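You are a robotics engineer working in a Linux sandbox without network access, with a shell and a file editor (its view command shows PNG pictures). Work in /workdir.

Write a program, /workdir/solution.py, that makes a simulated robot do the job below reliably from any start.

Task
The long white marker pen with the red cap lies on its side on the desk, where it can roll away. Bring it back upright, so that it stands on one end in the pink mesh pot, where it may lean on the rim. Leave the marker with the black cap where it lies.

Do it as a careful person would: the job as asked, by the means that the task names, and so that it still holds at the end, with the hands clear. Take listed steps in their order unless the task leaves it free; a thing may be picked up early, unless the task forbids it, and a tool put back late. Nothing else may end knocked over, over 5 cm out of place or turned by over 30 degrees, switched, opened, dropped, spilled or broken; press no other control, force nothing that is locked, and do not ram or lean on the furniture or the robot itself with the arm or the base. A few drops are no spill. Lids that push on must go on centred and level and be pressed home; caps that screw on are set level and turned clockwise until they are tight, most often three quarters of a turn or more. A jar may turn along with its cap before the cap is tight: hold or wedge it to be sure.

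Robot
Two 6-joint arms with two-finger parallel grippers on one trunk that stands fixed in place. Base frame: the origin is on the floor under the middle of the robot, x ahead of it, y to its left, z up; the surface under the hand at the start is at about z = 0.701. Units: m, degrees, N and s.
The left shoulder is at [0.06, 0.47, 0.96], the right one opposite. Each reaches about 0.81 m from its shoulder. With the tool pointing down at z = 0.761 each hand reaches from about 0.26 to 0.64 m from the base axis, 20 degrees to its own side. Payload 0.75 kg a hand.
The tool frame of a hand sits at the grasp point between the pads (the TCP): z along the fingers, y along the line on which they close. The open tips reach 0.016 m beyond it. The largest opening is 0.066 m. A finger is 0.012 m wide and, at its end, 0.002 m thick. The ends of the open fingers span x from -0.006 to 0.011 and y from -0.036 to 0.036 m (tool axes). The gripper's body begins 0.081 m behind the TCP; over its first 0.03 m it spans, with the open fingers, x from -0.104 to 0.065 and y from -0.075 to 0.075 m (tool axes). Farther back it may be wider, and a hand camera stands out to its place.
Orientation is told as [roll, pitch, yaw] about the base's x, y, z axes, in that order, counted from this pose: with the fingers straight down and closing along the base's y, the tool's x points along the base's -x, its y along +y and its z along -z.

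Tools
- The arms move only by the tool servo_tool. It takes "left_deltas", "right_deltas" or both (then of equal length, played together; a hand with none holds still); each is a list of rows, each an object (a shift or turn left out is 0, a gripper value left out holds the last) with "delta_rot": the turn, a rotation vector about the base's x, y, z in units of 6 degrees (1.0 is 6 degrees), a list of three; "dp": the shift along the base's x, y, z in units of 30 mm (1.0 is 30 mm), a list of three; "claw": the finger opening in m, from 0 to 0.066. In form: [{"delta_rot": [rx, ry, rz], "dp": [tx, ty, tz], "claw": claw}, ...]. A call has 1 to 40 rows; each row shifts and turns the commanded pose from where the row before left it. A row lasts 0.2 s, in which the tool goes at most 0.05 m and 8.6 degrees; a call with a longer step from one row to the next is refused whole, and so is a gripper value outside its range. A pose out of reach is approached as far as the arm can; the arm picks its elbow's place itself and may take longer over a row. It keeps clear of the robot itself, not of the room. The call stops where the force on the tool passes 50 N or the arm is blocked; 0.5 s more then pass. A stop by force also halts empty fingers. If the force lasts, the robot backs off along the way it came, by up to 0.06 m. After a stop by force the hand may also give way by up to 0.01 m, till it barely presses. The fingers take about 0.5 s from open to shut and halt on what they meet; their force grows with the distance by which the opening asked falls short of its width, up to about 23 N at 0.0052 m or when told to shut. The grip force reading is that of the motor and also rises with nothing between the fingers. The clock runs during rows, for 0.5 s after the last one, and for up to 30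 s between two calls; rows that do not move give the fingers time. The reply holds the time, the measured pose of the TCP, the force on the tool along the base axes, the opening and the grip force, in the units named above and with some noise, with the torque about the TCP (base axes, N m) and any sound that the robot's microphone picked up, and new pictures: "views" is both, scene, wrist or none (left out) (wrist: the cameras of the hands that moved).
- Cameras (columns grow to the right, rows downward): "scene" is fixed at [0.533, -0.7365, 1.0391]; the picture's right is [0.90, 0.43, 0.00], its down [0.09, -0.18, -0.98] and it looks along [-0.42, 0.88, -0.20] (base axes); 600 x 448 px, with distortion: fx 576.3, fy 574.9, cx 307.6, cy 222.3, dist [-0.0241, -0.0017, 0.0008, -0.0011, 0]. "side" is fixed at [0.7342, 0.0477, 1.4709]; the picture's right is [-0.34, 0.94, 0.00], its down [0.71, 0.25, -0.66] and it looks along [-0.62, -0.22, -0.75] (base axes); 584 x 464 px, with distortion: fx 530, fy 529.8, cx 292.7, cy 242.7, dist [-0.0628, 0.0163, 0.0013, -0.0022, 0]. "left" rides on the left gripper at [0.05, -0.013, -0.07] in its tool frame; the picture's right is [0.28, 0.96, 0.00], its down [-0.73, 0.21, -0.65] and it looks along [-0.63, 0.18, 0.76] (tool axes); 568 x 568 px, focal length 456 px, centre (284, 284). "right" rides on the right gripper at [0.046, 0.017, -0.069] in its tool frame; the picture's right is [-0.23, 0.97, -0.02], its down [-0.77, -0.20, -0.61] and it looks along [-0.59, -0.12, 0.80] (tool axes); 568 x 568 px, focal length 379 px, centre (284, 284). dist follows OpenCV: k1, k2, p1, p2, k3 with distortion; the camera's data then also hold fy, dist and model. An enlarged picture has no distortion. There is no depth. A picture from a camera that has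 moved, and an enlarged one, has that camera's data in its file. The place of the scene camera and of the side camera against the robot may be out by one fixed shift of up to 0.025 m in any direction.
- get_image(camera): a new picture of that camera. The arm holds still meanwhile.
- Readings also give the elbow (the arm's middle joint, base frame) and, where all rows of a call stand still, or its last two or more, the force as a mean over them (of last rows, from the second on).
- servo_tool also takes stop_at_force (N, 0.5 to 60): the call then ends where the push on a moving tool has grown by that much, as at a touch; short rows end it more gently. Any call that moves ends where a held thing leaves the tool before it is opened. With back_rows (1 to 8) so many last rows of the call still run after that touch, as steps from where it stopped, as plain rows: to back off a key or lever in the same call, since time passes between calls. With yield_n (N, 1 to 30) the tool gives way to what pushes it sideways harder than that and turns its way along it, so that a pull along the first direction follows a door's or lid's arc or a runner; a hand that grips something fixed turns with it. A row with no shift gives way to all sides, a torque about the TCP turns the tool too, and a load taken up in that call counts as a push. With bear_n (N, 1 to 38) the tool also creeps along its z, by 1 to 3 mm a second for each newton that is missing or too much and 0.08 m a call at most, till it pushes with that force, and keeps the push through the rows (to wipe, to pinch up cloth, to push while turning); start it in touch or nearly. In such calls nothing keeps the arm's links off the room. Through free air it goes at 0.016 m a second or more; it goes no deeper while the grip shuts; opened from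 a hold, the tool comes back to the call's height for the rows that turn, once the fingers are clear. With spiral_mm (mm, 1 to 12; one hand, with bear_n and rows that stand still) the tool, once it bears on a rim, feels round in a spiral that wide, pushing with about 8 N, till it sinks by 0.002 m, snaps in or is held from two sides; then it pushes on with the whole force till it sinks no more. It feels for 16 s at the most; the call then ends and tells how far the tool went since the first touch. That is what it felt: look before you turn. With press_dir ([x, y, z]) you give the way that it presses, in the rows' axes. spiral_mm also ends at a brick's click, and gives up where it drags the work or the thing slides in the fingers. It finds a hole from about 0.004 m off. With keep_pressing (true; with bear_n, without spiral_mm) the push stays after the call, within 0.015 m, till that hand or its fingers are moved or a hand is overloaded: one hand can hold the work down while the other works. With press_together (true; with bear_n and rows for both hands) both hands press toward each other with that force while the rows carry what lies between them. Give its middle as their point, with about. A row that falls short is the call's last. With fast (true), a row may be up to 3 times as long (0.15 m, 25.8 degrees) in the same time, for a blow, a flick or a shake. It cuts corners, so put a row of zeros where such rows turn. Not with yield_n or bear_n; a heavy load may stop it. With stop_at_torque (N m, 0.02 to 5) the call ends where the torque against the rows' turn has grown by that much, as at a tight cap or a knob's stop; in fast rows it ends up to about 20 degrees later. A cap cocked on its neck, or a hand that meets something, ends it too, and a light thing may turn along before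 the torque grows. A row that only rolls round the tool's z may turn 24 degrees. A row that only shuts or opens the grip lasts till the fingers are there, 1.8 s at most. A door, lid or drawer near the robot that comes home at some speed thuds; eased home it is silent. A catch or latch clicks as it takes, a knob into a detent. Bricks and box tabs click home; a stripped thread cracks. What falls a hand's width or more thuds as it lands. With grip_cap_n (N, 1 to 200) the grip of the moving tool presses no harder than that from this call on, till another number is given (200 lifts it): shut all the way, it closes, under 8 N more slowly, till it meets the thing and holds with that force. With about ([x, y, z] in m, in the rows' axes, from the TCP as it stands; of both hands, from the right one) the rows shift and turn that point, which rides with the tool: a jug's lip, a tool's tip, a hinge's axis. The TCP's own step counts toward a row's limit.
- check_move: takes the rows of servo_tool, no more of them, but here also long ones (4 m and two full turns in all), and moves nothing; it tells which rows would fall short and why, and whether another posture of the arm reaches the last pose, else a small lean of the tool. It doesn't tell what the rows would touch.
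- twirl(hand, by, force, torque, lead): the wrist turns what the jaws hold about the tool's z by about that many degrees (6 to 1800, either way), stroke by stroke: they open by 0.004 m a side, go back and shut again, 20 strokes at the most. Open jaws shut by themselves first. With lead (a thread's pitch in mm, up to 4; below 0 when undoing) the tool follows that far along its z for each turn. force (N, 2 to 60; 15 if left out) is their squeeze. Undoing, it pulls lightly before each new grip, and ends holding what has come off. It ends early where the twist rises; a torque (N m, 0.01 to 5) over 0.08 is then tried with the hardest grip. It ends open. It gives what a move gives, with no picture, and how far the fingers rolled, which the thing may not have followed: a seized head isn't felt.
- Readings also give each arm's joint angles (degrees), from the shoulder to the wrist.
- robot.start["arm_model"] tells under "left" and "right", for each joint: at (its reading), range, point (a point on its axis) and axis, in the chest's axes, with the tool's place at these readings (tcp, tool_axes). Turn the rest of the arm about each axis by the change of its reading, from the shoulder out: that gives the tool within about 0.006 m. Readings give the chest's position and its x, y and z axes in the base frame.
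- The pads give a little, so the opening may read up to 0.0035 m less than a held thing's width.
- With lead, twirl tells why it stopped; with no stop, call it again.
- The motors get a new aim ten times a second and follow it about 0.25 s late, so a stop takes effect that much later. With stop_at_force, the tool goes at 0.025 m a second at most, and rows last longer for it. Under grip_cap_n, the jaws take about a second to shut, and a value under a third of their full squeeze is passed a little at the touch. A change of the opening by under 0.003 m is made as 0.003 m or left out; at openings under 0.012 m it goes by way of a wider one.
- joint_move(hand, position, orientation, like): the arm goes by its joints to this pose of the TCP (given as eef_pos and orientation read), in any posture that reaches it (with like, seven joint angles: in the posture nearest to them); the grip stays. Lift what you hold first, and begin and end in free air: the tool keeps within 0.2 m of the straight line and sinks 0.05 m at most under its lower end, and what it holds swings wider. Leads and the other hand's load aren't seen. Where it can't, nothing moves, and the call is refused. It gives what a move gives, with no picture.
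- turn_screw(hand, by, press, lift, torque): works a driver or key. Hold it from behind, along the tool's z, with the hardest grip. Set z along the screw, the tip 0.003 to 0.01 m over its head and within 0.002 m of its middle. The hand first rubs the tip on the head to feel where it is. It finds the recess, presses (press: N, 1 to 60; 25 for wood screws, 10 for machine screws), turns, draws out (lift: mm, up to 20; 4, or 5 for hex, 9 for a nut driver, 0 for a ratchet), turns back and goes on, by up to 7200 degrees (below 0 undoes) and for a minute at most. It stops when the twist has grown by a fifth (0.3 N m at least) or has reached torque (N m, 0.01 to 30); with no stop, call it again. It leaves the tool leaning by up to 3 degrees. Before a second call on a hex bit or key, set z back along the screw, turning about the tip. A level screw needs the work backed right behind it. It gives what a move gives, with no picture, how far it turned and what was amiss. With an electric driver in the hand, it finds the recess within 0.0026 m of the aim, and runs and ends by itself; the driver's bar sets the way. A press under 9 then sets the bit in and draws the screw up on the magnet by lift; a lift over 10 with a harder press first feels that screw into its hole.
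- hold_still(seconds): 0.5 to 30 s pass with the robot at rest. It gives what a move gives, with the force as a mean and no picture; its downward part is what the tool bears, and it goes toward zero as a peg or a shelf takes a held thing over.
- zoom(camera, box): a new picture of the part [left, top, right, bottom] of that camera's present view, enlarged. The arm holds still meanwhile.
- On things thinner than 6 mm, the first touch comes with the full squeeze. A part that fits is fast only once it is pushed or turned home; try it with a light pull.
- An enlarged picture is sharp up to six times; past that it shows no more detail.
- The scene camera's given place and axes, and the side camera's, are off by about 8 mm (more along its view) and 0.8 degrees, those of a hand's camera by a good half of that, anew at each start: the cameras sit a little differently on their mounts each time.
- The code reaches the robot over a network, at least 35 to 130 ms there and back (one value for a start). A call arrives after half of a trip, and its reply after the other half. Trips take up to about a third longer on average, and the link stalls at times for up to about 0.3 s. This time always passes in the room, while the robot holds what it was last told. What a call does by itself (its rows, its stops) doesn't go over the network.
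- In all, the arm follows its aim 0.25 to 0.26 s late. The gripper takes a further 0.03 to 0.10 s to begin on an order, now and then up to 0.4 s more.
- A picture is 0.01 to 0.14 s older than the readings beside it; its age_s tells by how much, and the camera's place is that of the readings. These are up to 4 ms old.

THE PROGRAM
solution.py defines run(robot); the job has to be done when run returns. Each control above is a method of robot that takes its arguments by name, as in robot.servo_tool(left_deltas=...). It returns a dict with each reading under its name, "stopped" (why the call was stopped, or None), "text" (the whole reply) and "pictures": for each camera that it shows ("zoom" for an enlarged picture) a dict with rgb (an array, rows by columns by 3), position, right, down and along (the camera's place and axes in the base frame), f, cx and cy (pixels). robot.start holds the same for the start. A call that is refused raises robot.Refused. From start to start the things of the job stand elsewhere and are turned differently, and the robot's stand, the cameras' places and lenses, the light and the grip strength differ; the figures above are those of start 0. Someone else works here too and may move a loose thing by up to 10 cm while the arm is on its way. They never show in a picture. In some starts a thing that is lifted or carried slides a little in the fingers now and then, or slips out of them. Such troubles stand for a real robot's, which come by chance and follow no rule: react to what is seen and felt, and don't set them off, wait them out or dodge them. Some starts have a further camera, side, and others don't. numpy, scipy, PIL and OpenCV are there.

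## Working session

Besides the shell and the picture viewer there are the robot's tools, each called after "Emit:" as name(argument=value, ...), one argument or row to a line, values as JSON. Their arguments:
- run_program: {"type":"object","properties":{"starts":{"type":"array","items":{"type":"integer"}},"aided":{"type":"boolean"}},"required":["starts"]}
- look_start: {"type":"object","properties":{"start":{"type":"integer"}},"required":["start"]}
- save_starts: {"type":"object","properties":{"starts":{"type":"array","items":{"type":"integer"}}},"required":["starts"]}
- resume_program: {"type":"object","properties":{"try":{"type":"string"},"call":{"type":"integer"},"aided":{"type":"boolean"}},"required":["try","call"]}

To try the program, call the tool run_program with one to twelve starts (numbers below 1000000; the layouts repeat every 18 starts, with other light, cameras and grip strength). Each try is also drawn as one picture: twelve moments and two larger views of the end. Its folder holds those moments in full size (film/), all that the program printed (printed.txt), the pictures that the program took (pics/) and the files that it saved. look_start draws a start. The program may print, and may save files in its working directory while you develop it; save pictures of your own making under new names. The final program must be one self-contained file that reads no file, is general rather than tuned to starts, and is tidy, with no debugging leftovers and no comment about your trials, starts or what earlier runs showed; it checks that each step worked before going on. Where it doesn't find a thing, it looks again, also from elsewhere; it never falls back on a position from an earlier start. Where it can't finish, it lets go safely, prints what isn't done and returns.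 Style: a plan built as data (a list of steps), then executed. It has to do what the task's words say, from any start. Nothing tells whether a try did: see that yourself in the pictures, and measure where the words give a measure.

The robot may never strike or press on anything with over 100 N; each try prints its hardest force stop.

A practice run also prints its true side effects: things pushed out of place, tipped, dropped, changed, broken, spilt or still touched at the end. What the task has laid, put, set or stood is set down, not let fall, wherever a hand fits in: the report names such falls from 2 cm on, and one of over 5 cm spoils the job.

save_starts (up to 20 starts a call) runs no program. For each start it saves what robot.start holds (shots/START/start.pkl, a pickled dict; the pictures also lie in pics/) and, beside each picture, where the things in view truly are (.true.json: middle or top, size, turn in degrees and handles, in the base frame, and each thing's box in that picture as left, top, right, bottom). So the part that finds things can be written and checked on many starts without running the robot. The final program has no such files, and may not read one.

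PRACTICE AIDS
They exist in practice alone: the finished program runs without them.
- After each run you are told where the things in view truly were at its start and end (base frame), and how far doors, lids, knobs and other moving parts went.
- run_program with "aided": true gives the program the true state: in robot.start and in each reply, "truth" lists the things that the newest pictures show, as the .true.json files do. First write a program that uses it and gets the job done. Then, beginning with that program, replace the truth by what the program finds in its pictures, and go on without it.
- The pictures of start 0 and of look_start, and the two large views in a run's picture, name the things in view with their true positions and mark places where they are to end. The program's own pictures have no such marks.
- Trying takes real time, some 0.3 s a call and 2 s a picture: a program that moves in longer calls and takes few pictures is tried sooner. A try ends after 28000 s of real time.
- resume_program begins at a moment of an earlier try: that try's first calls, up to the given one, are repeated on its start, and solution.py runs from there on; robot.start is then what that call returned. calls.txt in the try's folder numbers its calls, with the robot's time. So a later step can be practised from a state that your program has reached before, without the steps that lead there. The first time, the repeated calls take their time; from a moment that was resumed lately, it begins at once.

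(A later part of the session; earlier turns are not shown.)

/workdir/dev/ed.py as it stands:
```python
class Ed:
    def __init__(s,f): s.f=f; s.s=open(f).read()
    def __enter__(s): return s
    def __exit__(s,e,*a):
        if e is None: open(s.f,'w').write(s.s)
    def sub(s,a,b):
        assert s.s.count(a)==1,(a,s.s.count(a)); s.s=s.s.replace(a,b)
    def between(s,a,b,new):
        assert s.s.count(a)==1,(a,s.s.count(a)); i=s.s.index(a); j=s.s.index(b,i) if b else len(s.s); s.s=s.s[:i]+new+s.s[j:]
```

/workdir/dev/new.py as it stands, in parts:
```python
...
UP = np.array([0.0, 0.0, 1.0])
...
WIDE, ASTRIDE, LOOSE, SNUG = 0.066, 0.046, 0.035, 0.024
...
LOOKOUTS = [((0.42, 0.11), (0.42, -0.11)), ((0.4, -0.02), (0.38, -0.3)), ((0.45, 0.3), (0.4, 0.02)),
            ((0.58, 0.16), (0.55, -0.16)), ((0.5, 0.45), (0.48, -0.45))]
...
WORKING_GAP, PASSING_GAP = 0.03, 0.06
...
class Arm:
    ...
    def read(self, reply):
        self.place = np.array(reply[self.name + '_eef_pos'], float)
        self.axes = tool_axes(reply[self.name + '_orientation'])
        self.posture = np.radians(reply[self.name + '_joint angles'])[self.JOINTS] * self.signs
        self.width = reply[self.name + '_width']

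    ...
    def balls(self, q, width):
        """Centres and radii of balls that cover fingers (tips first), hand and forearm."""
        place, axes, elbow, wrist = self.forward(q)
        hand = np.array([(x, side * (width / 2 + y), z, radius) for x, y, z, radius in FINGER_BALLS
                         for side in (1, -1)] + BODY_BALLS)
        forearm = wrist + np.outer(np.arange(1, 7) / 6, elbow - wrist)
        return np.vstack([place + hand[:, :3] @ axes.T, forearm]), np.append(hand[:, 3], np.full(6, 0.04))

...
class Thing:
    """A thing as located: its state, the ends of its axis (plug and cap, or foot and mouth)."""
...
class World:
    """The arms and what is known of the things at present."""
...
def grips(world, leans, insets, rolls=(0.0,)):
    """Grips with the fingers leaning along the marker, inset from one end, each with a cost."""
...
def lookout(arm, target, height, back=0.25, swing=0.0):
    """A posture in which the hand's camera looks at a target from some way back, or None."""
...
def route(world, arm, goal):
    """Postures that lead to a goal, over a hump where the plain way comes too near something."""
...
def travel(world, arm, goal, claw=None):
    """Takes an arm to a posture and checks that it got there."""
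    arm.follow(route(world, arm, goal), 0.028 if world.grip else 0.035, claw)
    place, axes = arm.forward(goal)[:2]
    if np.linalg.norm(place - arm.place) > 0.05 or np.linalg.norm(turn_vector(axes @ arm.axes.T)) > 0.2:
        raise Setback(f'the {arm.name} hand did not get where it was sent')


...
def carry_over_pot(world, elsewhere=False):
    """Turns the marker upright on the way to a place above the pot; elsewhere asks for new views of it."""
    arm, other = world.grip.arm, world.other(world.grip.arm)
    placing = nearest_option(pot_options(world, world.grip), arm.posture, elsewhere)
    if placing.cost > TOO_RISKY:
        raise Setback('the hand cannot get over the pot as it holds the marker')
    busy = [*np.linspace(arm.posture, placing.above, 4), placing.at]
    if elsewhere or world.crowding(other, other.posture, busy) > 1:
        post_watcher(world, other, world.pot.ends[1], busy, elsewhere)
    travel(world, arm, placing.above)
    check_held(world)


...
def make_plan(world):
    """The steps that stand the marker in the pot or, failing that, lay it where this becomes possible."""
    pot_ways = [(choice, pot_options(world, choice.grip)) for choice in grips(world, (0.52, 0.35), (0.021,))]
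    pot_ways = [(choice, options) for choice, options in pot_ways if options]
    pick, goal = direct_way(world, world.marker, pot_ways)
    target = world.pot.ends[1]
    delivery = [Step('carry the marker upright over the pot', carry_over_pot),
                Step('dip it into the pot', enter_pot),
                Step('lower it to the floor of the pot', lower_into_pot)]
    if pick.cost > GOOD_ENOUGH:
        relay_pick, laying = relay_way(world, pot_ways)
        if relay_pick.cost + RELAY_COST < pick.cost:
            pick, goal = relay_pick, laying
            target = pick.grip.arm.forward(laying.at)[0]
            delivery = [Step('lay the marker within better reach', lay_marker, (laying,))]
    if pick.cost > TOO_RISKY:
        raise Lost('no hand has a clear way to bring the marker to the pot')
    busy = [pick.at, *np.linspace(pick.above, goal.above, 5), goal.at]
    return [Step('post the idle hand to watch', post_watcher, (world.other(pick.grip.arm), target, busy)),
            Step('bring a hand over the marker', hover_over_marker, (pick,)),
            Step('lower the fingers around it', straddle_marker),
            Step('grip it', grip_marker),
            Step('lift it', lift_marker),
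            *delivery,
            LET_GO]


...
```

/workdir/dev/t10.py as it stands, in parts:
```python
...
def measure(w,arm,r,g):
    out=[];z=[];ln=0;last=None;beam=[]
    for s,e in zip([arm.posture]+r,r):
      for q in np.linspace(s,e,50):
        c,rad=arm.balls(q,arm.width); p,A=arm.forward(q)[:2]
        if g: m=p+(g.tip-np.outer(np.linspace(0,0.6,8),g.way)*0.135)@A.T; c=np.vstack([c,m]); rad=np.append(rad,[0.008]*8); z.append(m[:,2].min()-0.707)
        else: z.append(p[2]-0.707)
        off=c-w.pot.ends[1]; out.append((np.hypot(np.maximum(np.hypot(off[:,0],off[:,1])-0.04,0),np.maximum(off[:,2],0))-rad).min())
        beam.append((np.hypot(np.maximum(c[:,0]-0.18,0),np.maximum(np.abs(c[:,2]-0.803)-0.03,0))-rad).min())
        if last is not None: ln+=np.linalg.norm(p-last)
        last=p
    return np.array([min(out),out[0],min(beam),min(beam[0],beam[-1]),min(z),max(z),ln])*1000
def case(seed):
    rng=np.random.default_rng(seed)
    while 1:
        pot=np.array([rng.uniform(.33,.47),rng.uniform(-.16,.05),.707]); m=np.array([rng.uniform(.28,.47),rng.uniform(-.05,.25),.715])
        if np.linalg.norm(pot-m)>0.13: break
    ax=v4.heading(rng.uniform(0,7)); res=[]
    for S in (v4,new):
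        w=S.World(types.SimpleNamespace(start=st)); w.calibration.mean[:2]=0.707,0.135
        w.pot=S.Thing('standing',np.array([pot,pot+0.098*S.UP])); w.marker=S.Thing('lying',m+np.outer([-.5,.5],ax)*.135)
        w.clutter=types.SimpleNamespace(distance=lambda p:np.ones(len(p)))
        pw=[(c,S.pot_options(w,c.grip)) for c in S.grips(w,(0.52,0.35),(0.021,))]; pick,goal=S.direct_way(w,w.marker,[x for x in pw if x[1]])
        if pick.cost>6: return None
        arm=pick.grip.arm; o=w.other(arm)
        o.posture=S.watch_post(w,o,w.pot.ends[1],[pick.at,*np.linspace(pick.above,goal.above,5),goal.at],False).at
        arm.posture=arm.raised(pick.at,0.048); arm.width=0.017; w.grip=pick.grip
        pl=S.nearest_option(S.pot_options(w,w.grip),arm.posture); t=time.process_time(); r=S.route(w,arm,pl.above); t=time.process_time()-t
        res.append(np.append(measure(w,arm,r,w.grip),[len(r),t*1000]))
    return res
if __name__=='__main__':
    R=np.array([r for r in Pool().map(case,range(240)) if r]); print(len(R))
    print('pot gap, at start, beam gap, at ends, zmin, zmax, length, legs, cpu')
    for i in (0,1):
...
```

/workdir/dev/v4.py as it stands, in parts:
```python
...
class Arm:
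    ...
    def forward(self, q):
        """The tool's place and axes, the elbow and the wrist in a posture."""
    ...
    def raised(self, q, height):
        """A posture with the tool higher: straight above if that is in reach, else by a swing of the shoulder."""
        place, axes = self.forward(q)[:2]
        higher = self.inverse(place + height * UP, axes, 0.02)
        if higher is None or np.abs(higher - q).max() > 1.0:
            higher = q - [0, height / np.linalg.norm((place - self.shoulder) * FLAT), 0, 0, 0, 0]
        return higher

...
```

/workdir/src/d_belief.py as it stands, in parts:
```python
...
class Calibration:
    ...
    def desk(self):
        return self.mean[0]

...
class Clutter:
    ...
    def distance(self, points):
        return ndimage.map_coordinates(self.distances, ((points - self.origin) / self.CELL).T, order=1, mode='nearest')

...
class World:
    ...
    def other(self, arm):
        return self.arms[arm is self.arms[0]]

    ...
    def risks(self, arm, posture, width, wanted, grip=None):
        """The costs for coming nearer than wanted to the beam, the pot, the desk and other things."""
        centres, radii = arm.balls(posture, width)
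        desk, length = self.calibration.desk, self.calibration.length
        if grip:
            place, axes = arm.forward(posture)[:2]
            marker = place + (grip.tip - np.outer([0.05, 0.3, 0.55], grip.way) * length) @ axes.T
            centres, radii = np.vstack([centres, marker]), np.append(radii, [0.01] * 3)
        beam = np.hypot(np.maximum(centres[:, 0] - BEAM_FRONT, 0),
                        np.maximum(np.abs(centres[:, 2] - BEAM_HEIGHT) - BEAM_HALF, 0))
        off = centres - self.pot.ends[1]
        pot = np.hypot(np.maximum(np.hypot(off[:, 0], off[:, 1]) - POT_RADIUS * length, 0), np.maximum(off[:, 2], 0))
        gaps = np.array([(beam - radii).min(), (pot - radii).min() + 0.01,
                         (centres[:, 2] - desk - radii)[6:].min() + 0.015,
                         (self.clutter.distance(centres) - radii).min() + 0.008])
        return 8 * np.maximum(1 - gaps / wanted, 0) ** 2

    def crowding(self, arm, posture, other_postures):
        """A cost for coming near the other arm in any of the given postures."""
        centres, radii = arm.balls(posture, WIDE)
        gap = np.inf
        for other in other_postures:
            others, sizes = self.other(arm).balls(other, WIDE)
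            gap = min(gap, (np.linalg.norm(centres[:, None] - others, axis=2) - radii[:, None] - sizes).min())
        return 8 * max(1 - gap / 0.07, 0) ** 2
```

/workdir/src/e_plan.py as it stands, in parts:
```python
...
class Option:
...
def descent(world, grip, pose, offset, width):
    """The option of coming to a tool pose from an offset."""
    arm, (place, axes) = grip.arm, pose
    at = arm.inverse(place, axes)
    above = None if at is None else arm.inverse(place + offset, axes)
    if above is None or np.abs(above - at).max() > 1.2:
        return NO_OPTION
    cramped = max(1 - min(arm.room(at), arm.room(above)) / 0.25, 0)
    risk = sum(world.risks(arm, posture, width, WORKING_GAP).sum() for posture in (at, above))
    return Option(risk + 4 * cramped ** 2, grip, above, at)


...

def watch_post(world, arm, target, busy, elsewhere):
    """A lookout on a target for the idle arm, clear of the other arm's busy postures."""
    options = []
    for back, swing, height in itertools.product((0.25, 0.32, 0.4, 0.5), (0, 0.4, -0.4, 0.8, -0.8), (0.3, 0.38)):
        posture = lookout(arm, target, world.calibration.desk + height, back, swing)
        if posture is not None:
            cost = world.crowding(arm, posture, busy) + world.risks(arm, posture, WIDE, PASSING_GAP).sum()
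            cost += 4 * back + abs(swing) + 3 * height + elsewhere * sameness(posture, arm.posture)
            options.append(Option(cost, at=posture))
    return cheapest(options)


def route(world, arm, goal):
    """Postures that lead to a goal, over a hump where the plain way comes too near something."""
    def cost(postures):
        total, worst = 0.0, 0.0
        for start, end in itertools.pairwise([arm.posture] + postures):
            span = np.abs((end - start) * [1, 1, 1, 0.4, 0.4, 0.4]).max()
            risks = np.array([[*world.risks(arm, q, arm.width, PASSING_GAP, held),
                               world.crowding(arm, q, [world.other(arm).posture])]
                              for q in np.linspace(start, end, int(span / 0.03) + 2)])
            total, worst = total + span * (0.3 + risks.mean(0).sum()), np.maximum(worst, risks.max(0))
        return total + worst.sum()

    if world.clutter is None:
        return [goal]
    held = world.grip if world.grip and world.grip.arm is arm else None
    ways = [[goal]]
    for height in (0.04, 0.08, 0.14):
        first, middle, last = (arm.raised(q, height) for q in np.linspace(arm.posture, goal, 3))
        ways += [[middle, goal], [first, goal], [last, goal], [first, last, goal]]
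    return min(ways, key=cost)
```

```bash
cd /workdir && python3 - <<'E'
import sys; sys.path.insert(0,'dev')
from ed import Ed
with Ed('src/d_belief.py') as e:
    e.sub('''        """The costs for coming nearer than wanted to the beam, the pot, the desk and other things."""
''','''        """Each ball's costs for coming nearer than wanted to the beam, the pot, the desk and other things."""
''')
    e.between('''        gaps = np.array([(beam - radii).min()''','''    def crowding''','''        heights = centres[:, 2] - desk
        heights[:6] = np.inf  # The fingers' ends are meant to reach the desk.
        gaps = np.array([beam, pot + 0.01, heights + 0.015, self.clutter.distance(centres) + 0.008]) - radii
        return 8 * np.maximum(1 - gaps / wanted, 0) ** 2

    def risk(self, arm, posture, width, wanted):
        return float(self.risks(arm, posture, width, wanted).max(1).sum())

''')
with Ed('src/e_plan.py') as e:
    e.sub("sum(world.risks(arm, posture, width, WORKING_GAP).sum() for","sum(world.risk(arm, posture, width, WORKING_GAP) for")
    e.sub("world.risks(arm, posture, WIDE, PASSING_GAP).sum()","world.risk(arm, posture, WIDE, PASSING_GAP)")
    e.between('''    def cost(postures):
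        total, worst''','''    if world.clutter is None:''','''    def cost(postures):
        total, worst = 0.0, 0.0
        for start, end in itertools.pairwise([arm.posture] + postures):
            span = np.abs((end - start) * [1, 1, 1, 0.4, 0.4, 0.4]).max()
            risks = np.array([np.append(world.risks(arm, q, arm.width, PASSING_GAP, held),
                                        3 * world.crowding(arm, q, [world.other(arm).posture]))
                              for q in np.linspace(start, end, int(span / 0.03) + 2)])
            total, worst = total + span * (0.3 + risks.max(1).mean()), np.maximum(worst, risks.max(0))
        return total + worst.sum()

''')
with Ed('dev/t10.py') as e:
    e.sub("np.maximum(off[:,2],0))-rad).min())","np.maximum(off[:,2],0))-rad))")
    e.sub("np.array([min(out),out[0],","np.array([np.min(out,0)[np.min(out,0)<out[0]-0.003].min(),np.min(out,0)[-8:].min(),out[0].min(),")
    e.sub("pot gap, at start","closing pot gap, marker gap, at start")
E
cat src/*.py > dev/new.py; time OMP_NUM_THREADS=1 python3 dev/t10.py
```

```text
198
closing pot gap, marker gap, at start, beam gap, at ends, zmin, zmax, length, legs, cpu
0 0 [ 10.8  10.8  10.8  21.9  21.9  37.8 162.5 254.3   1.   43.4]
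0 3 [ 23.2  23.2  25.9  34.6  34.6  44.3 162.5 279.    2.   46.9]
0 10 [ 27.2  27.1  36.6  42.5  43.1  47.8 162.5 296.7   2.   49.9]
0 25 [ 32.2  31.9  61.7  61.   63.5  54.3 162.5 315.    2.   53.2]
0 50 [ 37.8  37.5 100.2  94.7  95.8  56.  162.5 350.1   2.   59.4]
0 90 [ 50.4  49.3 215.9 146.3 147.   56.  192.3 442.6   2.   82.2]
0 100 [ 70.9  56.5 298.8 181.3 181.3  56.  302.5 577.    3.  110.6]
1 0 [ 10.8  10.8  10.8  21.9  21.9  52.1 162.5 279.1   2.   66.6]
1 3 [ 34.8  33.6  25.9  34.2  34.6  54.6 162.5 289.5   2.   71.2]
1 10 [ 38.7  37.6  36.6  42.4  43.1  56.  162.5 311.3   2.   75.6]
1 25 [ 44.6  44.5  61.7  61.5  63.5  56.  165.  340.6   2.   82.1]
1 50 [ 49.   48.8 100.2  94.7  95.8  56.  171.1 380.4   2.   91.7]
1 90 [ 56.5  56.5 215.9 146.3 147.   56.  242.5 503.8   2.  129.6]
1 100 [ 81.5  56.5 298.8 181.3 181.3  56.  303.4 606.5   3.  190.2]
[[ 10.8  10.8  15.6  75.2  75.2  56.  162.5 303.6   2.  152.2]
 [ 24.8  24.8  28.7  37.7  38.2  56.  196.  325.3   2.   75.6]
 [ 25.4  25.4  56.   86.5  86.5  56.  167.8 289.6   2.   95.3]
 [ 32.3  32.3  46.3 126.8 130.2  56.  162.5 282.9   2.   84.8]
 [ 33.4  33.4  94.4  70.6  70.6  56.  167.1 321.6   2.  103.7]
 [ 33.6  33.6  27.4 123.6 123.6  56.  202.5 352.    3.   78.5]
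 [ 35.   35.   56.2  92.1 114.2  56.  166.8 348.1   2.  125.2]
 [ 35.4  35.4  65.5  31.9  58.6  56.  166.2 318.5   2.  110.1]
 [ 35.5  35.5  84.3  89.2  92.4  56.  169.2 356.3   2.  119.2]
 [ 35.7  35.7 119.4 117.9 117.9  56.  167.9 399.5   2.  146. ]
 [ 36.1  36.1  71.  132.1 132.1  56.  166.3 365.5   2.  128.3]
 [ 36.6  36.6  26.1  41.1  55.1  56.  164.8 285.4   2.   86.4]]
under 25mm [6.1 1. ]
real	0m47.619s
user	1m33.264s
sys	0m0.098s
```

```bash
cd /workdir && python3 - <<'E'
import sys; sys.path.insert(0,'dev')
from ed import Ed
with Ed('dev/t10.py') as e:
    e.sub("    return res\n","""        if S is new and res[-1][0]<33:
            print('case',seed,arm.name,pick.grip.way,'pot',pot*1000,'marker',(w.marker.ends*1000).ravel(),res[-1])
            for q in [arm.posture]+r+[arm.raised(arm.posture,h) for h in (.04,.08,.14)]:
                p,A=arm.forward(q)[:2]; print('   ',np.degrees(q),p*1000,(p+A@w.grip.tip)*1000)
    return res
""")
E
OMP_NUM_THREADS=1 python3 dev/t10.py | head -30
```

```text
case 121 right [-0.9  0.   0.5] pot [418.6 -97.4 707. ] marker [472.3 181.5 715.  400.9  66.9 715. ] [ 32.3  32.3  46.3 126.8 130.2  56.  162.5 282.9   2.   77.3]
    [57.5 56.7 58.6  0.5 34.9 -0.9] [410.4  82.2 773.4] [472.3 181.5 763. ]
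    [ 61.9  43.3  54.3 -26.7  75.2 -42. ] [407.   -4.6 919.7] [410.5  79.9 838.1]
    [ 66.3  39.5  63.5 -57.8  95.1 -71.8] [410.3 -91.1 986.5] [418.6 -97.4 869.5]
    [57.5 52.7 58.4  0.4 39.2 -0.8] [410.4  82.2 813.4] [472.3 181.5 803. ]
    [57.5 49.4 56.8  0.4 44.1 -0.7] [410.4  82.2 853.4] [472.3 181.5 843. ]
    [57.5 46.  51.4  0.3 52.8 -0.7] [410.4  82.2 913.4] [472.3 181.5 903. ]
case 155 left [-0.9  0.   0.5] pot [373.6  14.4 707. ] marker [359.5  76.4 715.  338.  209.7 715. ] [ 10.8  10.8  15.6  75.2  75.2  56.  162.5 303.6   2.  148.8]
    [-34.2  24.  127.3 -72.   22.3 113.2] [340.9 192.  773.4] [359.5  76.4 763. ]
    [-34.2  10.5 125.8 -45.8  30.3  84.2] [340.9 192.  853.4] [359.5  76.4 843. ]
    [-36.2  33.8  73.8 -62.7  76.2 -77.5] [378.8  23.4 986.5] [373.6  14.4 869.5]
    [-34.2  16.9 127.1 -57.1  25.5  97. ] [340.9 192.  813.4] [359.5  76.4 803. ]
    [-34.2  10.5 125.8 -45.8  30.3  84.2] [340.9 192.  853.4] [359.5  76.4 843. ]
    [-34.2   2.6 121.9 -34.7  39.4  70.8] [340.9 192.  913.4] [359.5  76.4 903. ]
case 166 right [-0.9  0.   0.5] pot [ 430.3 -124.4  707. ] marker [349.8  -1.4 715.  478.2  40.2 715. ] [ 25.4  25.4  56.   86.5  86.5  56.  167.8 289.6   2.   97.1]
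    [ 64.4  45.   82.7 -37.   36.8  73.5] [366.8   4.1 773.4] [478.2  40.2 763. ]
    [43.5 33.1 61.6  9.3 87.1 75.5] [405.7 -98.  956.8] [ 476.9 -142.7  874.8]
    [22.5 37.9 66.5 57.4 95.4 70.1] [ 436.6 -132.7  986.5] [ 430.3 -124.4  869.5]
    [ 64.4  40.4  82.5 -33.6  40.6  69.1] [366.8   4.1 813.4] [478.2  40.2 803. ]
    [ 64.4  36.4  81.3 -30.6  45.1  65. ] [366.8   4.1 853.4] [478.2  40.2 843. ]
    [ 64.4  31.6  77.3 -26.9  52.7  59.5] [366.8   4.1 913.4] [478.2  40.2 903. ]
case 235 right [-0.9  0.   0.3] pot [ 399.8 -145.3  707. ] marker [225.1 -18.6 715.  360.1 -21.3 715. ] [ 24.8  24.8  28.7  37.7  38.2  56.  196.  325.3   2.   77.9]
    [  52.1   58.4   52.2   16.1   82.  -130.8] [340.1 -20.9 773.2] [225.1 -18.6 763. ]
    [  52.1   49.8   41.6   16.2  100.5 -125.5] [340.1 -20.9 913.2] [225.1 -18.6 903. ]
    [ 66.7  36.8  75.1 -62.8 101.3 -61.6] [ 392.7 -138.1  984.5] [ 399.8 -145.3  869.5]
    [  52.1   54.7   51.4   16.    86.3 -129.6] [340.1 -20.9 813.2] [225.1 -18.6 803. ]
    [  52.1   51.9   49.    15.9   91.3 -128.1] [340.1 -20.9 853.2] [225.1 -18.6 843. ]
    [  52.1   49.8   41.6   16.2  100.5 -125.5] [340.1 -20.9 913.2] [225.1 -18.6 903. ]
198
closing pot gap, marker gap, at start, beam gap, at ends, zmin, zmax, length, legs, cpu
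```

```bash
cd /workdir && python3 - <<'E'
import sys; sys.path.insert(0,'dev')
from ed import Ed
with Ed('src/e_plan.py') as e:
    e.sub('''        first, middle, last = (arm.raised(q, height) for q in np.linspace(arm.posture, goal, 3))
        ways += [[middle, goal], [first, goal], [last, goal], [first, last, goal]]
''','''        humps = [arm.raised(q, height) for q in np.linspace(arm.posture, goal, 3)]
        ways += [[*via, goal] for count in (1, 2, 3) for via in itertools.combinations(humps, count)]
''')
    e.sub('''    """Postures that lead to a goal, over a hump where the plain way comes too near something."""
''','''    """Postures that lead to a goal, over humps where the plain way comes too near something, however briefly."""
''')
with Ed('src/d_belief.py') as e:
    e.sub("np.outer([0.05, 0.3, 0.55], grip.way)","np.outer([0.02, 0.2, 0.4, 0.6], grip.way)")
    e.sub("[0.01] * 3)\n        beam","[0.01] * 4)\n        beam")
E
cat src/*.py > dev/new.py; time OMP_NUM_THREADS=1 python3 dev/t10.py
```

```text
case 121 right [-0.9  0.   0.5] pot [418.6 -97.4 707. ] marker [472.3 181.5 715.  400.9  66.9 715. ] [ 32.3  32.3  46.3 126.8 130.2  56.  162.5 282.9   2.  144.7]
    [57.5 56.7 58.6  0.5 34.9 -0.9] [410.4  82.2 773.4] [472.3 181.5 763. ]
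    [ 61.9  43.3  54.3 -26.7  75.2 -42. ] [407.   -4.6 919.7] [410.5  79.9 838.1]
    [ 66.3  39.5  63.5 -57.8  95.1 -71.8] [410.3 -91.1 986.5] [418.6 -97.4 869.5]
    [57.5 52.7 58.4  0.4 39.2 -0.8] [410.4  82.2 813.4] [472.3 181.5 803. ]
    [57.5 49.4 56.8  0.4 44.1 -0.7] [410.4  82.2 853.4] [472.3 181.5 843. ]
    [57.5 46.  51.4  0.3 52.8 -0.7] [410.4  82.2 913.4] [472.3 181.5 903. ]
case 155 left [-0.9  0.   0.5] pot [373.6  14.4 707. ] marker [359.5  76.4 715.  338.  209.7 715. ] [ 10.8  10.8  15.6  75.2  75.2  56.  200.3 302.8   3.  253.7]
    [-34.2  24.  127.3 -72.   22.3 113.2] [340.9 192.  773.4] [359.5  76.4 763. ]
    [-34.2  10.5 125.8 -45.8  30.3  84.2] [340.9 192.  853.4] [359.5  76.4 843. ]
    [-35.2  20.6  96.4 -58.7  54.9   3.9] [382.   72.2 955.5] [467.8   7.9 907.3]
    [-36.2  33.8  73.8 -62.7  76.2 -77.5] [378.8  23.4 986.5] [373.6  14.4 869.5]
    [-34.2  16.9 127.1 -57.1  25.5  97. ] [340.9 192.  813.4] [359.5  76.4 803. ]
    [-34.2  10.5 125.8 -45.8  30.3  84.2] [340.9 192.  853.4] [359.5  76.4 843. ]
    [-34.2   2.6 121.9 -34.7  39.4  70.8] [340.9 192.  913.4] [359.5  76.4 903. ]
case 166 right [-0.9  0.   0.5] pot [ 430.3 -124.4  707. ] marker [349.8  -1.4 715.  478.2  40.2 715. ] [ 25.4  25.4  56.   86.5  86.5  56.  302.5 544.9   3.  170. ]
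    [ 64.4  45.   82.7 -37.   36.8  73.5] [366.8   4.1 773.4] [478.2  40.2 763. ]
    [43.5 33.1 61.6  9.3 87.1 75.5] [405.7 -98.  956.8] [ 476.9 -142.7  874.8]
    [ 22.5  37.1  40.9  62.4 108.9  93.3] [ 436.6 -132.7 1126.5] [ 430.3 -124.4 1009.5]
    [22.5 37.9 66.5 57.4 95.4 70.1] [ 436.6 -132.7  986.5] [ 430.3 -124.4  869.5]
    [ 64.4  40.4  82.5 -33.6  40.6  69.1] [366.8   4.1 813.4] [478.2  40.2 803. ]
    [ 64.4  36.4  81.3 -30.6  45.1  65. ] [366.8   4.1 853.4] [478.2  40.2 843. ]
    [ 64.4  31.6  77.3 -26.9  52.7  59.5] [366.8   4.1 913.4] [478.2  40.2 903. ]
case 235 right [-0.9  0.   0.3] pot [ 399.8 -145.3  707. ] marker [225.1 -18.6 715.  360.1 -21.3 715. ] [ 31.4  31.4  28.7  38.2  38.2  56.  162.5 254.3   2.  138.2]
    [  52.1   58.4   52.2   16.1   82.  -130.8] [340.1 -20.9 773.2] [225.1 -18.6 763. ]
    [  59.4   42.3   57.7  -23.9  101.9 -100.7] [ 367.2 -106.1  920.9] [ 279.8 -104.3  845.4]
    [ 66.7  36.8  75.1 -62.8 101.3 -61.6] [ 392.7 -138.1  984.5] [ 399.8 -145.3  869.5]
    [  52.1   54.7   51.4   16.    86.3 -129.6] [340.1 -20.9 813.2] [225.1 -18.6 803. ]
    [  52.1   51.9   49.    15.9   91.3 -128.1] [340.1 -20.9 853.2] [225.1 -18.6 843. ]
    [  52.1   49.8   41.6   16.2  100.5 -125.5] [340.1 -20.9 913.2] [225.1 -18.6 903. ]
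198
closing pot gap, marker gap, at start, beam gap, at ends, zmin, zmax, length, legs, cpu
0 0 [ 10.8  10.8  10.8  21.9  21.9  37.8 162.5 254.3   1.   44.8]
0 3 [ 23.2  23.2  25.9  34.6  34.6  44.3 162.5 279.    2.   47.4]
0 10 [ 27.2  27.1  36.6  42.5  43.1  47.8 162.5 296.7   2.   50.1]
0 25 [ 32.2  31.9  61.7  61.   63.5  54.3 162.5 315.    2.   53.3]
0 50 [ 37.8  37.5 100.2  94.7  95.8  56.  162.5 350.1   2.   59.4]
0 90 [ 50.4  49.3 215.9 146.3 147.   56.  192.3 442.6   2.   81.9]
0 100 [ 70.9  56.5 298.8 181.3 181.3  56.  302.5 577.    3.  107.8]
1 0 [ 10.8  10.8  10.8  21.9  21.9  50.7 162.5 254.3   2.  123.5]
1 3 [ 35.4  34.8  25.9  34.6  34.6  53.7 162.5 293.9   2.  132.1]
1 10 [ 38.7  38.   36.6  43.1  43.1  55.9 163.4 318.1   2.  137.2]
1 25 [ 47.3  47.1  61.7  61.5  63.5  56.  167.8 351.2   2.  146.2]
1 50 [ 52.2  51.8 100.2  94.7  95.8  56.  181.5 399.8   2.  163.5]
1 90 [ 56.5  56.5 215.9 145.4 147.   56.  251.8 534.4   3.  229.1]
1 100 [ 83.7  56.5 298.8 181.3 181.3  56.  303.4 684.2   4.  294.8]
[[ 10.8  10.8  15.6  75.2  75.2  56.  200.3 302.8   3.  253.7]
 [ 25.4  25.4  56.   86.5  86.5  56.  302.5 544.9   3.  170. ]
 [ 31.4  31.4  28.7  38.2  38.2  56.  162.5 254.3   2.  138.2]
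 [ 32.3  32.3  46.3 126.8 130.2  56.  162.5 282.9   2.  144.7]
 [ 33.6  33.6  27.4 123.6 123.6  56.  202.5 352.    3.  148.7]
 [ 35.   35.   56.2  92.1 114.2  56.  166.8 348.1   2.  222.8]
 [ 35.4  35.4  65.5  58.6  58.6  56.  196.  330.3   3.  206.4]
 [ 35.5  35.5  84.3  89.2  92.4  56.  169.2 356.3   2.  231.7]
 [ 35.7  35.7 119.4 117.9 117.9  56.  167.9 399.5   2.  249.9]
 [ 36.1  36.1  71.  132.1 132.1  56.  166.3 365.5   2.  219.3]
 [ 36.6  36.6  26.1  54.8  55.1  56.  196.  298.1   3.  162.3]
 [ 37.2  37.2  31.9  57.6  57.6  56.  171.3 306.5   2.  159.5]]
under 25mm [6.1 0.5]
real	0m55.700s
user	1m48.571s
sys	0m0.119s
```

```bash
cd /workdir && python3 - <<'E'
import sys; sys.path.insert(0,'dev')
from ed import Ed
with Ed('src/e_plan.py') as e:
    e.sub('''        humps = [arm.raised(q, height) for q in np.linspace(arm.posture, goal, 3)]
        ways += [[*via, goal] for count in (1, 2, 3) for via in itertools.combinations(humps, count)]
''','''        first, middle, last = (arm.raised(q, height) for q in np.linspace(arm.posture, goal, 3))
        ways += [[middle, goal], [first, goal], [last, goal], [first, last, goal]]
''')
    e.sub("3 * world.crowding(arm, q,","world.crowding(arm, q,")
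with Ed('dev/t10.py') as e:
    e.sub("last=None;beam=[]","last=None;beam=[];oth=[];oc,orad=w.other(arm).balls(w.other(arm).posture,0.066)")
    e.sub("        if last is not None","        oth.append((np.linalg.norm(c[:,None]-oc,axis=2)-rad[:,None]-orad).min())\n        if last is not None")
    e.sub("min(z),max(z),ln]","min(oth),min(z),max(z),ln]")
    e.sub("at ends, zmin","at ends, other arm, zmin")
E
cat src/*.py > dev/new.py; time OMP_NUM_THREADS=1 python3 dev/t10.py
```

```text
case 121 right [-0.9  0.   0.5] pot [418.6 -97.4 707. ] marker [472.3 181.5 715.  400.9  66.9 715. ] [ 32.3  32.3  46.3 126.8 130.2  62.9  56.  162.5 282.9   2.   78.9]
    [57.5 56.7 58.6  0.5 34.9 -0.9] [410.4  82.2 773.4] [472.3 181.5 763. ]
    [ 61.9  43.3  54.3 -26.7  75.2 -42. ] [407.   -4.6 919.7] [410.5  79.9 838.1]
    [ 66.3  39.5  63.5 -57.8  95.1 -71.8] [410.3 -91.1 986.5] [418.6 -97.4 869.5]
    [57.5 52.7 58.4  0.4 39.2 -0.8] [410.4  82.2 813.4] [472.3 181.5 803. ]
    [57.5 49.4 56.8  0.4 44.1 -0.7] [410.4  82.2 853.4] [472.3 181.5 843. ]
    [57.5 46.  51.4  0.3 52.8 -0.7] [410.4  82.2 913.4] [472.3 181.5 903. ]
case 155 left [-0.9  0.   0.5] pot [373.6  14.4 707. ] marker [359.5  76.4 715.  338.  209.7 715. ] [ 10.8  10.8  15.6  75.2  75.2 199.9  56.  162.5 303.6   2.  146.8]
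    [-34.2  24.  127.3 -72.   22.3 113.2] [340.9 192.  773.4] [359.5  76.4 763. ]
    [-34.2  10.5 125.8 -45.8  30.3  84.2] [340.9 192.  853.4] [359.5  76.4 843. ]
    [-36.2  33.8  73.8 -62.7  76.2 -77.5] [378.8  23.4 986.5] [373.6  14.4 869.5]
    [-34.2  16.9 127.1 -57.1  25.5  97. ] [340.9 192.  813.4] [359.5  76.4 803. ]
    [-34.2  10.5 125.8 -45.8  30.3  84.2] [340.9 192.  853.4] [359.5  76.4 843. ]
    [-34.2   2.6 121.9 -34.7  39.4  70.8] [340.9 192.  913.4] [359.5  76.4 903. ]
case 235 right [-0.9  0.   0.3] pot [ 399.8 -145.3  707. ] marker [225.1 -18.6 715.  360.1 -21.3 715. ] [ 31.4  31.4  28.7  38.2  38.2  56.3  56.  162.5 254.3   2.   78.9]
    [  52.1   58.4   52.2   16.1   82.  -130.8] [340.1 -20.9 773.2] [225.1 -18.6 763. ]
    [  59.4   42.3   57.7  -23.9  101.9 -100.7] [ 367.2 -106.1  920.9] [ 279.8 -104.3  845.4]
    [ 66.7  36.8  75.1 -62.8 101.3 -61.6] [ 392.7 -138.1  984.5] [ 399.8 -145.3  869.5]
    [  52.1   54.7   51.4   16.    86.3 -129.6] [340.1 -20.9 813.2] [225.1 -18.6 803. ]
    [  52.1   51.9   49.    15.9   91.3 -128.1] [340.1 -20.9 853.2] [225.1 -18.6 843. ]
    [  52.1   49.8   41.6   16.2  100.5 -125.5] [340.1 -20.9 913.2] [225.1 -18.6 903. ]
198
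closing pot gap, marker gap, at start, beam gap, at ends, other arm, zmin, zmax, length, legs, cpu
0 0 [ 10.8  10.8  10.8  21.9  21.9  51.   37.8 162.5 254.3   1.   43.8]
0 3 [ 23.2  23.2  25.9  34.6  34.6  59.3  44.3 162.5 279.    2.   48.2]
0 10 [ 27.2  27.1  36.6  42.5  43.1  70.8  47.8 162.5 296.7   2.   50.7]
0 25 [ 32.2  31.9  61.7  61.   63.5  96.1  54.3 162.5 315.    2.   53.9]
0 50 [ 37.8  37.5 100.2  94.7  95.8 121.4  56.  162.5 350.1   2.   60.1]
0 90 [ 50.4  49.3 215.9 146.3 147.  195.3  56.  192.3 442.6   2.   83.4]
0 100 [ 70.9  56.5 298.8 181.3 181.3 209.   56.  302.5 577.    3.  107.5]
1 0 [ 10.8  10.8  10.8  21.9  21.9  15.5  53.  162.5 254.3   2.   69.1]
1 3 [ 35.5  34.8  25.9  34.6  34.6  56.3  55.3 162.5 290.    2.   74.6]
1 10 [ 39.8  39.5  36.6  42.6  43.1  69.1  56.  163.1 320.6   2.   77.4]
1 25 [ 47.1  46.8  61.7  61.6  63.5  92.2  56.  166.4 350.1   2.   83. ]
1 50 [ 51.6  51.4 100.2  94.7  95.8 121.4  56.  177.7 396.3   2.   92.5]
1 90 [ 56.5  56.5 215.9 146.3 147.  183.7  56.  251.8 534.4   3.  131.1]
1 100 [ 81.5  56.5 298.8 181.3 181.3 209.   56.  303.4 684.2   3.  171.5]
[[ 10.8  10.8  15.6  75.2  75.2 199.9  56.  162.5 303.6   2.  146.8]
 [ 31.4  31.4  28.7  38.2  38.2  56.3  56.  162.5 254.3   2.   78.9]
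 [ 32.3  32.3  46.3 126.8 130.2  62.9  56.  162.5 282.9   2.   78.9]
 [ 33.4  33.4  94.4  70.6  70.6  67.8  56.  167.1 321.6   2.   99.6]
 [ 33.6  33.6  27.4 123.6 123.6  55.   56.  202.5 352.    3.   84.8]
 [ 35.   35.   56.2  92.1 114.2  62.8  56.  166.8 348.1   2.  123.6]
 [ 35.5  35.5  84.3  89.2  92.4  88.1  56.  169.2 356.3   2.  131.9]
 [ 35.7  35.7 119.4 117.9 117.9  69.1  56.  167.9 399.5   2.  148.1]
 [ 36.1  36.1  71.  132.1 132.1  59.4  56.  166.3 365.5   2.  125.2]
 [ 36.7  36.7  55.6 134.1 134.1  76.4  56.  164.9 353.6   2.  110.2]
 [ 37.2  37.2  31.9  57.6  57.6  69.1  56.  171.3 306.5   2.   90. ]
 [ 37.3  37.3  61.1 146.9 146.9  87.7  56.  165.6 351.8   2.  101.5]]
under 25mm [6.1 0.5]
real	0m49.080s
user	1m36.000s
sys	0m0.068s
```

```bash
cd /workdir && python3 - <<'E'
import sys; sys.path.insert(0,'dev')
from ed import Ed
with Ed('src/e_plan.py') as e:
    e.sub("                                        world.crowding(arm, q,","                                        2 * world.crowding(arm, q,")
    e.sub('''def watch_post(''','''def sweep(arm, start, end):
    """Postures that an arm may pass between two others: on the plain way and above it."""
    plain = np.linspace(start, end, 5)
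    return [*plain, *(arm.raised(q, 0.08) for q in plain)]


def watch_post(''')
with Ed('src/f_steps.py') as e:
    e.sub("[*np.linspace(arm.posture, placing.above, 4), placing.at]","[*sweep(arm, arm.posture, placing.above), placing.at]")
    e.sub("[pick.at, *np.linspace(pick.above, goal.above, 5), goal.at]","[pick.at, *sweep(pick.grip.arm, pick.above, goal.above), goal.at]")
with Ed('dev/t10.py') as e:
    e.sub("*np.linspace(pick.above,goal.above,5)","*(S.sweep(arm,pick.above,goal.above) if S is new else np.linspace(pick.above,goal.above,5))")
    e.sub("[len(r),t*1000]","[len(r),t*1000,1000*np.linalg.norm(o.forward(o.posture)[0]-w.pot.ends[1])]")
E
cat src/*.py > dev/new.py; time OMP_NUM_THREADS=1 python3 dev/t10.py
```

```text
case 155 left [-0.9  0.   0.5] pot [373.6  14.4 707. ] marker [359.5  76.4 715.  338.  209.7 715. ] [ 10.8  10.8  15.6  75.2  75.2 199.9  56.  162.5 303.6   2.  151.8 321.4]
    [-34.2  24.  127.3 -72.   22.3 113.2] [340.9 192.  773.4] [359.5  76.4 763. ]
    [-34.2  10.5 125.8 -45.8  30.3  84.2] [340.9 192.  853.4] [359.5  76.4 843. ]
    [-36.2  33.8  73.8 -62.7  76.2 -77.5] [378.8  23.4 986.5] [373.6  14.4 869.5]
    [-34.2  16.9 127.1 -57.1  25.5  97. ] [340.9 192.  813.4] [359.5  76.4 803. ]
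    [-34.2  10.5 125.8 -45.8  30.3  84.2] [340.9 192.  853.4] [359.5  76.4 843. ]
    [-34.2   2.6 121.9 -34.7  39.4  70.8] [340.9 192.  913.4] [359.5  76.4 903. ]
198
closing pot gap, marker gap, at start, beam gap, at ends, other arm, zmin, zmax, length, legs, cpu
0 0 [ 10.8  10.8  10.8  21.9  21.9  51.   37.8 162.5 254.3   1.   45.3 321.4]
0 3 [ 23.2  23.2  25.9  34.6  34.6  59.3  44.3 162.5 279.    2.   49.3 321.4]
0 10 [ 27.2  27.1  36.6  42.5  43.1  70.8  47.8 162.5 296.7   2.   51.3 321.4]
0 25 [ 32.2  31.9  61.7  61.   63.5  96.1  54.3 162.5 315.    2.   54.9 321.4]
0 50 [ 37.8  37.5 100.2  94.7  95.8 121.4  56.  162.5 350.1   2.   61.1 321.4]
0 90 [ 50.4  49.3 215.9 146.3 147.  195.3  56.  192.3 442.6   2.   84.6 338. ]
0 100 [ 70.9  56.5 298.8 181.3 181.3 209.   56.  302.5 577.    3.  109.9 448.1]
1 0 [ 10.8  10.8  10.8  21.9  21.9  39.7  51.5 162.5 273.4   2.   67.8 321.4]
1 3 [ 43.5  40.3  25.9  34.6  34.6  69.8  54.5 162.5 310.8   2.   76.2 321.4]
1 10 [ 45.9  45.4  36.6  43.1  43.1  87.8  56.  164.1 331.7   2.   78.7 321.4]
1 25 [ 48.3  48.   61.7  63.2  63.5 105.   56.  167.8 363.7   2.   84.2 321.4]
1 50 [ 52.3  52.1 100.2  95.2  95.8 125.4  56.  186.  412.4   2.   94.5 321.4]
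1 90 [ 56.5  56.5 215.9 146.3 147.  183.7  56.  297.9 541.2   3.  134.4 378.4]
1 100 [ 81.5  56.5 298.8 181.3 181.3 209.   56.  303.4 684.2   3.  174.6 448.1]
[[ 10.8  10.8  15.6  75.2  75.2 199.9  56.  162.5 303.6   2.  151.8 321.4]
 [ 36.7  36.7  55.6 134.1 134.1  88.8  56.  164.9 353.6   2.  112.8 376.9]
 [ 37.3  37.3  61.1 146.9 146.9 101.8  56.  165.6 351.8   2.  105.4 376.9]
 [ 38.9  38.9  45.8 147.  147.   96.1  56.  178.3 345.6   2.  113.3 321.4]
 [ 40.5  40.5  26.1  50.7  55.1  66.6  56.  242.5 417.2   3.   94.6 376.9]
 [ 42.2  42.2 111.2  34.2  34.2 128.6  56.  174.9 334.    2.   99.6 448.1]
 [ 43.6  53.9  36.5  86.8  86.8  66.1  56.  207.7 314.8   2.   88.3 378.4]
 [ 43.8  43.8 128.1  76.9  77.  101.7  56.  163.4 363.4   2.   93.8 376.9]
 [ 43.9  43.9  84.  151.7 151.7 120.6  56.  164.3 361.1   2.   99.3 376.9]
 [ 44.   44.   80.   34.2  34.2 159.5  56.  170.2 338.6   2.   98.3 321.4]
 [ 44.4  44.4 104.   81.5  81.5 188.2  56.  168.3 355.1   2.   90.  321.4]
 [ 44.5  44.5  32.8  50.7  50.7 172.5  56.  165.9 314.8   2.   81.5 321.4]]
under 25mm [6.1 0.5]
real	0m51.235s
user	1m39.484s
sys	0m0.063s
```

```bash
cd /workdir && python3 - <<'E'
import sys; sys.path.insert(0,'dev')
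from ed import Ed
with Ed('src/e_plan.py') as e:
    e.sub("span * (0.3 + risks","span * (0.8 + risks")
    e.sub('''        first, middle, last = (arm.raised(q, height) for q in np.linspace(arm.posture, goal, 3))
        ways += [[middle, goal], [first, goal], [last, goal], [first, last, goal]]
''','''        humps = [arm.raised(q, height) for q in np.linspace(arm.posture, goal, 5)]
        ways += [[hump, goal] for hump in humps] + [[humps[0], hump, goal] for hump in humps[3:]]
''')
E
cat src/*.py > dev/new.py; time OMP_NUM_THREADS=1 python3 dev/t10.py
```

```text
case 155 left [-0.9  0.   0.5] pot [373.6  14.4 707. ] marker [359.5  76.4 715.  338.  209.7 715. ] [ 10.8  10.8  15.6  75.2  75.2 198.9  56.  209.3 341.1   3.  241.2 321.4]
    [-34.2  24.  127.3 -72.   22.3 113.2] [340.9 192.  773.4] [359.5  76.4 763. ]
    [-34.2  10.5 125.8 -45.8  30.3  84.2] [340.9 192.  853.4] [359.5  76.4 843. ]
    [-35.7  25.4  80.8 -60.   68.5 -41.8] [ 384.7   38.8 1012.6] [439.9   0.3 916.3]
    [-36.2  33.8  73.8 -62.7  76.2 -77.5] [378.8  23.4 986.5] [373.6  14.4 869.5]
    [-34.2  16.9 127.1 -57.1  25.5  97. ] [340.9 192.  813.4] [359.5  76.4 803. ]
    [-34.2  10.5 125.8 -45.8  30.3  84.2] [340.9 192.  853.4] [359.5  76.4 843. ]
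    [-34.2   2.6 121.9 -34.7  39.4  70.8] [340.9 192.  913.4] [359.5  76.4 903. ]
198
closing pot gap, marker gap, at start, beam gap, at ends, other arm, zmin, zmax, length, legs, cpu
0 0 [ 10.8  10.8  10.8  21.9  21.9  51.   37.8 162.5 254.3   1.   45.  321.4]
0 3 [ 23.2  23.2  25.9  34.6  34.6  59.3  44.3 162.5 279.    2.   48.1 321.4]
0 10 [ 27.2  27.1  36.6  42.5  43.1  70.8  47.8 162.5 296.7   2.   49.9 321.4]
0 25 [ 32.2  31.9  61.7  61.   63.5  96.1  54.3 162.5 315.    2.   53.5 321.4]
0 50 [ 37.8  37.5 100.2  94.7  95.8 121.4  56.  162.5 350.1   2.   59.4 321.4]
0 90 [ 50.4  49.3 215.9 146.3 147.  195.3  56.  192.3 442.6   2.   80.8 338. ]
0 100 [ 70.9  56.5 298.8 181.3 181.3 209.   56.  302.5 577.    3.  107.7 448.1]
1 0 [ 10.8  10.8  10.8  21.9  21.9  39.7  47.9 162.5 269.1   2.  115.  321.4]
1 3 [ 43.1  42.2  25.9  34.6  34.6  74.2  50.  162.5 289.7   2.  121.  321.4]
1 10 [ 45.9  45.5  36.6  43.1  43.1  97.   53.  162.5 311.3   2.  128.1 321.4]
1 25 [ 48.3  48.2  61.7  62.4  63.5 107.4  56.  162.7 335.    2.  135.2 321.4]
1 50 [ 53.1  53.1 100.2  95.2  95.8 126.7  56.  173.5 369.4   2.  151.9 321.4]
1 90 [ 56.5  56.5 215.9 146.3 147.  193.6  56.  220.5 494.7   2.  209.6 378.4]
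1 100 [159.6  56.5 298.8 181.3 181.3 209.   56.  302.2 606.5   3.  275.2 448.1]
[[ 10.8  10.8  15.6  75.2  75.2 198.9  56.  209.3 341.1   3.  241.2 321.4]
 [ 41.6  41.6  45.8 147.  147.   96.1  56.  162.5 313.9   2.  180.4 321.4]
 [ 41.6  41.6 235.2  77.6  77.6  97.4  56.  163.3 495.9   2.  263.2 321.4]
 [ 42.1  42.1  78.7  85.2  85.2 195.9  56.  162.5 289.    2.  157.6 321.4]
 [ 42.2  42.2 111.2  34.2  34.2 128.6  56.  174.9 334.    2.  157.5 448.1]
 [ 42.8  42.8  82.8 121.3 121.3  97.2  56.  162.5 345.9   2.  162.4 321.4]
 [ 43.1  43.1  85.8 141.  141.   90.9  56.  162.5 351.1   2.  193.7 378.4]
 [ 43.3  43.3 166.  123.1 123.1 197.1  55.1 162.5 374.4   2.  170.9 321.4]
 [ 44.4  44.4  60.   40.9  40.9 164.2  56.  196.2 361.2   2.  154.9 321.4]
 [ 44.5  44.5  32.8  50.7  50.7 172.5  56.  165.9 314.8   2.  132.5 321.4]
 [ 44.6  44.6 165.6  59.4  59.4 195.9  56.  164.4 394.    2.  162.4 321.4]
 [ 44.7  44.7  81.1 116.2 117.5 125.4  56.  166.4 324.4   2.  133.3 376.9]]
under 25mm [6.1 0.5]
real	0m55.284s
user	1m48.850s
sys	0m0.100s
```

```bash
cd /workdir && python3 - <<'E'
s=open('dev/t10.py').read()
i=s.index("        arm.posture=arm.raised(pick.at"); j=s.index("    return res")
s=s[:i]+'''        k=w.arms.index(arm); lk=S.lookout(arm,np.append(S.LOOKOUTS[0][k],0.707),[1.13,1.037][seed%2]); arm.width=0.066
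        if sys.argv[1]=='hover': arm.posture=lk; g=pick.above
        else: arm.posture=arm.raised(goal.at,0.1); g=S.lookout(arm,np.append(S.LOOKOUTS[0][k],0.707),1.037)
        t=time.process_time(); r=S.route(w,arm,g); t=time.process_time()-t
        res.append(np.append(measure(w,arm,r,None),[len(r),t*1000,np.degrees(min(min((q-arm.limits[:,0]).min(),(arm.limits[:,1]-q).min()) for q in r))]))
'''+s[j:]
s=s.replace("out[0]-0.003].min()","out[0]-0.003].min(initial=1)").replace('range(240)','range(120)')
open('dev/t11.py','w').write(s)
E
for m in hover back; do OMP_NUM_THREADS=1 python3 dev/t11.py $m | head -16; done
python3 - <<'E'
src=open('/workdir/dev/new.py').read()
src+='''
def run(robot):
    np.set_printoptions(precision=3,suppress=True,linewidth=200)
    robot.start['pictures']={'scene':0,'side':0}
    w=World(robot); arm=w.arms[1]
    import types
    w.calibration.mean[:2]=0.707,0.135
    w.pot=Thing('standing',np.array([[0.383,-0.061,0.707],[0.383,-0.061,0.805]]))
    w.clutter=types.SimpleNamespace(distance=lambda p:np.ones(len(p)))
    w.grip=[c.grip for c in grips(w,(0.52,),(0.021,)) if c.grip.arm is arm and c.grip.end==1 and c.grip.way[0]<0][0]
    arm.aim=arm.place+0.012*UP,arm.axes
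    goal=np.radians([71,45,54,-57,102,-73.])
    print(np.degrees(route(w,arm,goal)))
    travel(w,arm,goal)
'''
open('/workdir/solution.py','w').write(src)
E
```

```text
108
closing pot gap, marker gap, at start, beam gap, at ends, other arm, zmin, zmax, length, legs, cpu
0 0 [ 34.2 114.7 250.6  23.5  23.5  68.5 105.2 330.  250.9   1.   45.    7.4]
0 3 [ 41.9 132.  324.7  27.8  27.8  97.6 105.2 330.  281.5   1.   46.2   9. ]
0 10 [ 55.1 143.4 366.2  37.8  37.8 171.2 105.2 330.  292.5   1.   49.1  12.2]
0 25 [ 86.8 168.2 398.8  81.9  81.9 221.3 105.2 330.  325.5   1.   53.2  18.2]
0 50 [137.4 227.3 429.1 143.9 148.5 273.  105.2 423.  382.6   2.   60.8  29.3]
0 90 [240.  333.2 498.4 205.2 211.3 336.9 112.1 423.  435.7   2.   73.4  45.8]
0 100 [362.1 443.6 537.9 245.  252.6 408.3 116.4 423.3 515.3   2.   82.4  51.5]
1 0 [ 34.2 114.7 250.6  23.5  23.5  96.1 105.2 330.  250.9   1.  116.8   7.4]
1 3 [ 41.9 132.  324.7  27.8  27.8 116.2 105.2 330.  265.4   1.  120.8   9. ]
1 10 [ 55.1 143.4 366.2  37.8  37.8 179.7 105.2 330.  294.7   1.  129.5  12.2]
1 25 [ 86.8 168.2 398.8  81.9  81.9 224.6 105.2 330.  319.    1.  139.5  18.3]
1 50 [136.6 227.3 429.1 143.9 148.5 274.8 105.2 423.  380.1   1.  161.   28.9]
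1 90 [240.  334.4 498.4 203.5 211.3 343.9 112.1 423.  426.6   2.  196.1  45. ]
1 100 [362.1 443.6 537.9 245.  252.6 408.5 116.4 423.  473.3   2.  219.7  51. ]
108
closing pot gap, marker gap, at start, beam gap, at ends, other arm, zmin, zmax, length, legs, cpu
0 0 [1000.   178.5   99.9   46.1   46.1   71.3  219.4  330.   213.     1.    48.1   29.1]
0 3 [1000.   178.5  101.5   62.6   62.6   76.9  219.4  330.   306.9    1.    48.7   31. ]
0 10 [1000.   178.5  107.1   67.1   67.1   96.5  219.4  330.   344.1    1.    52.2   41.5]
0 25 [1000.   195.4  113.1   77.9   77.9  134.7  221.4  330.   399.3    1.    57.9   43.3]
0 50 [1000.   195.4  113.1  115.7  115.7  156.5  221.4  330.1  440.3    2.    60.8   43.3]
0 90 [1000.   195.4  113.1  191.3  191.3  206.8  221.4  346.3  516.3    2.    65.1   43.3]
0 100 [1000.   198.1  114.   191.3  191.3  317.1  225.7  358.2  587.     2.    70.2   43.3]
1 0 [1000.   178.5   99.9   46.1   46.1   98.3  219.4  330.   236.7    1.   120.3   15.5]
1 3 [1000.   178.5  101.5   62.6   62.6  115.6  219.4  330.   311.2    1.   126.9   29.9]
1 10 [1000.   178.5  107.1   67.1   67.1  132.2  219.4  330.   350.3    1.   135.8   41.1]
1 25 [1000.   195.4  113.1   77.9   77.9  139.3  221.4  330.   395.     1.   154.5   43.3]
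1 50 [1000.   195.4  113.1  115.7  115.7  158.3  221.4  330.   442.1    1.   162.3   43.3]
1 90 [1000.   195.4  113.1  191.3  191.3  212.5  221.4  331.4  516.4    2.   173.5   43.3]
1 100 [1000.   198.1  114.   191.3  191.3  313.6  225.7  381.4  604.1    2.   182.1   43.3]
```

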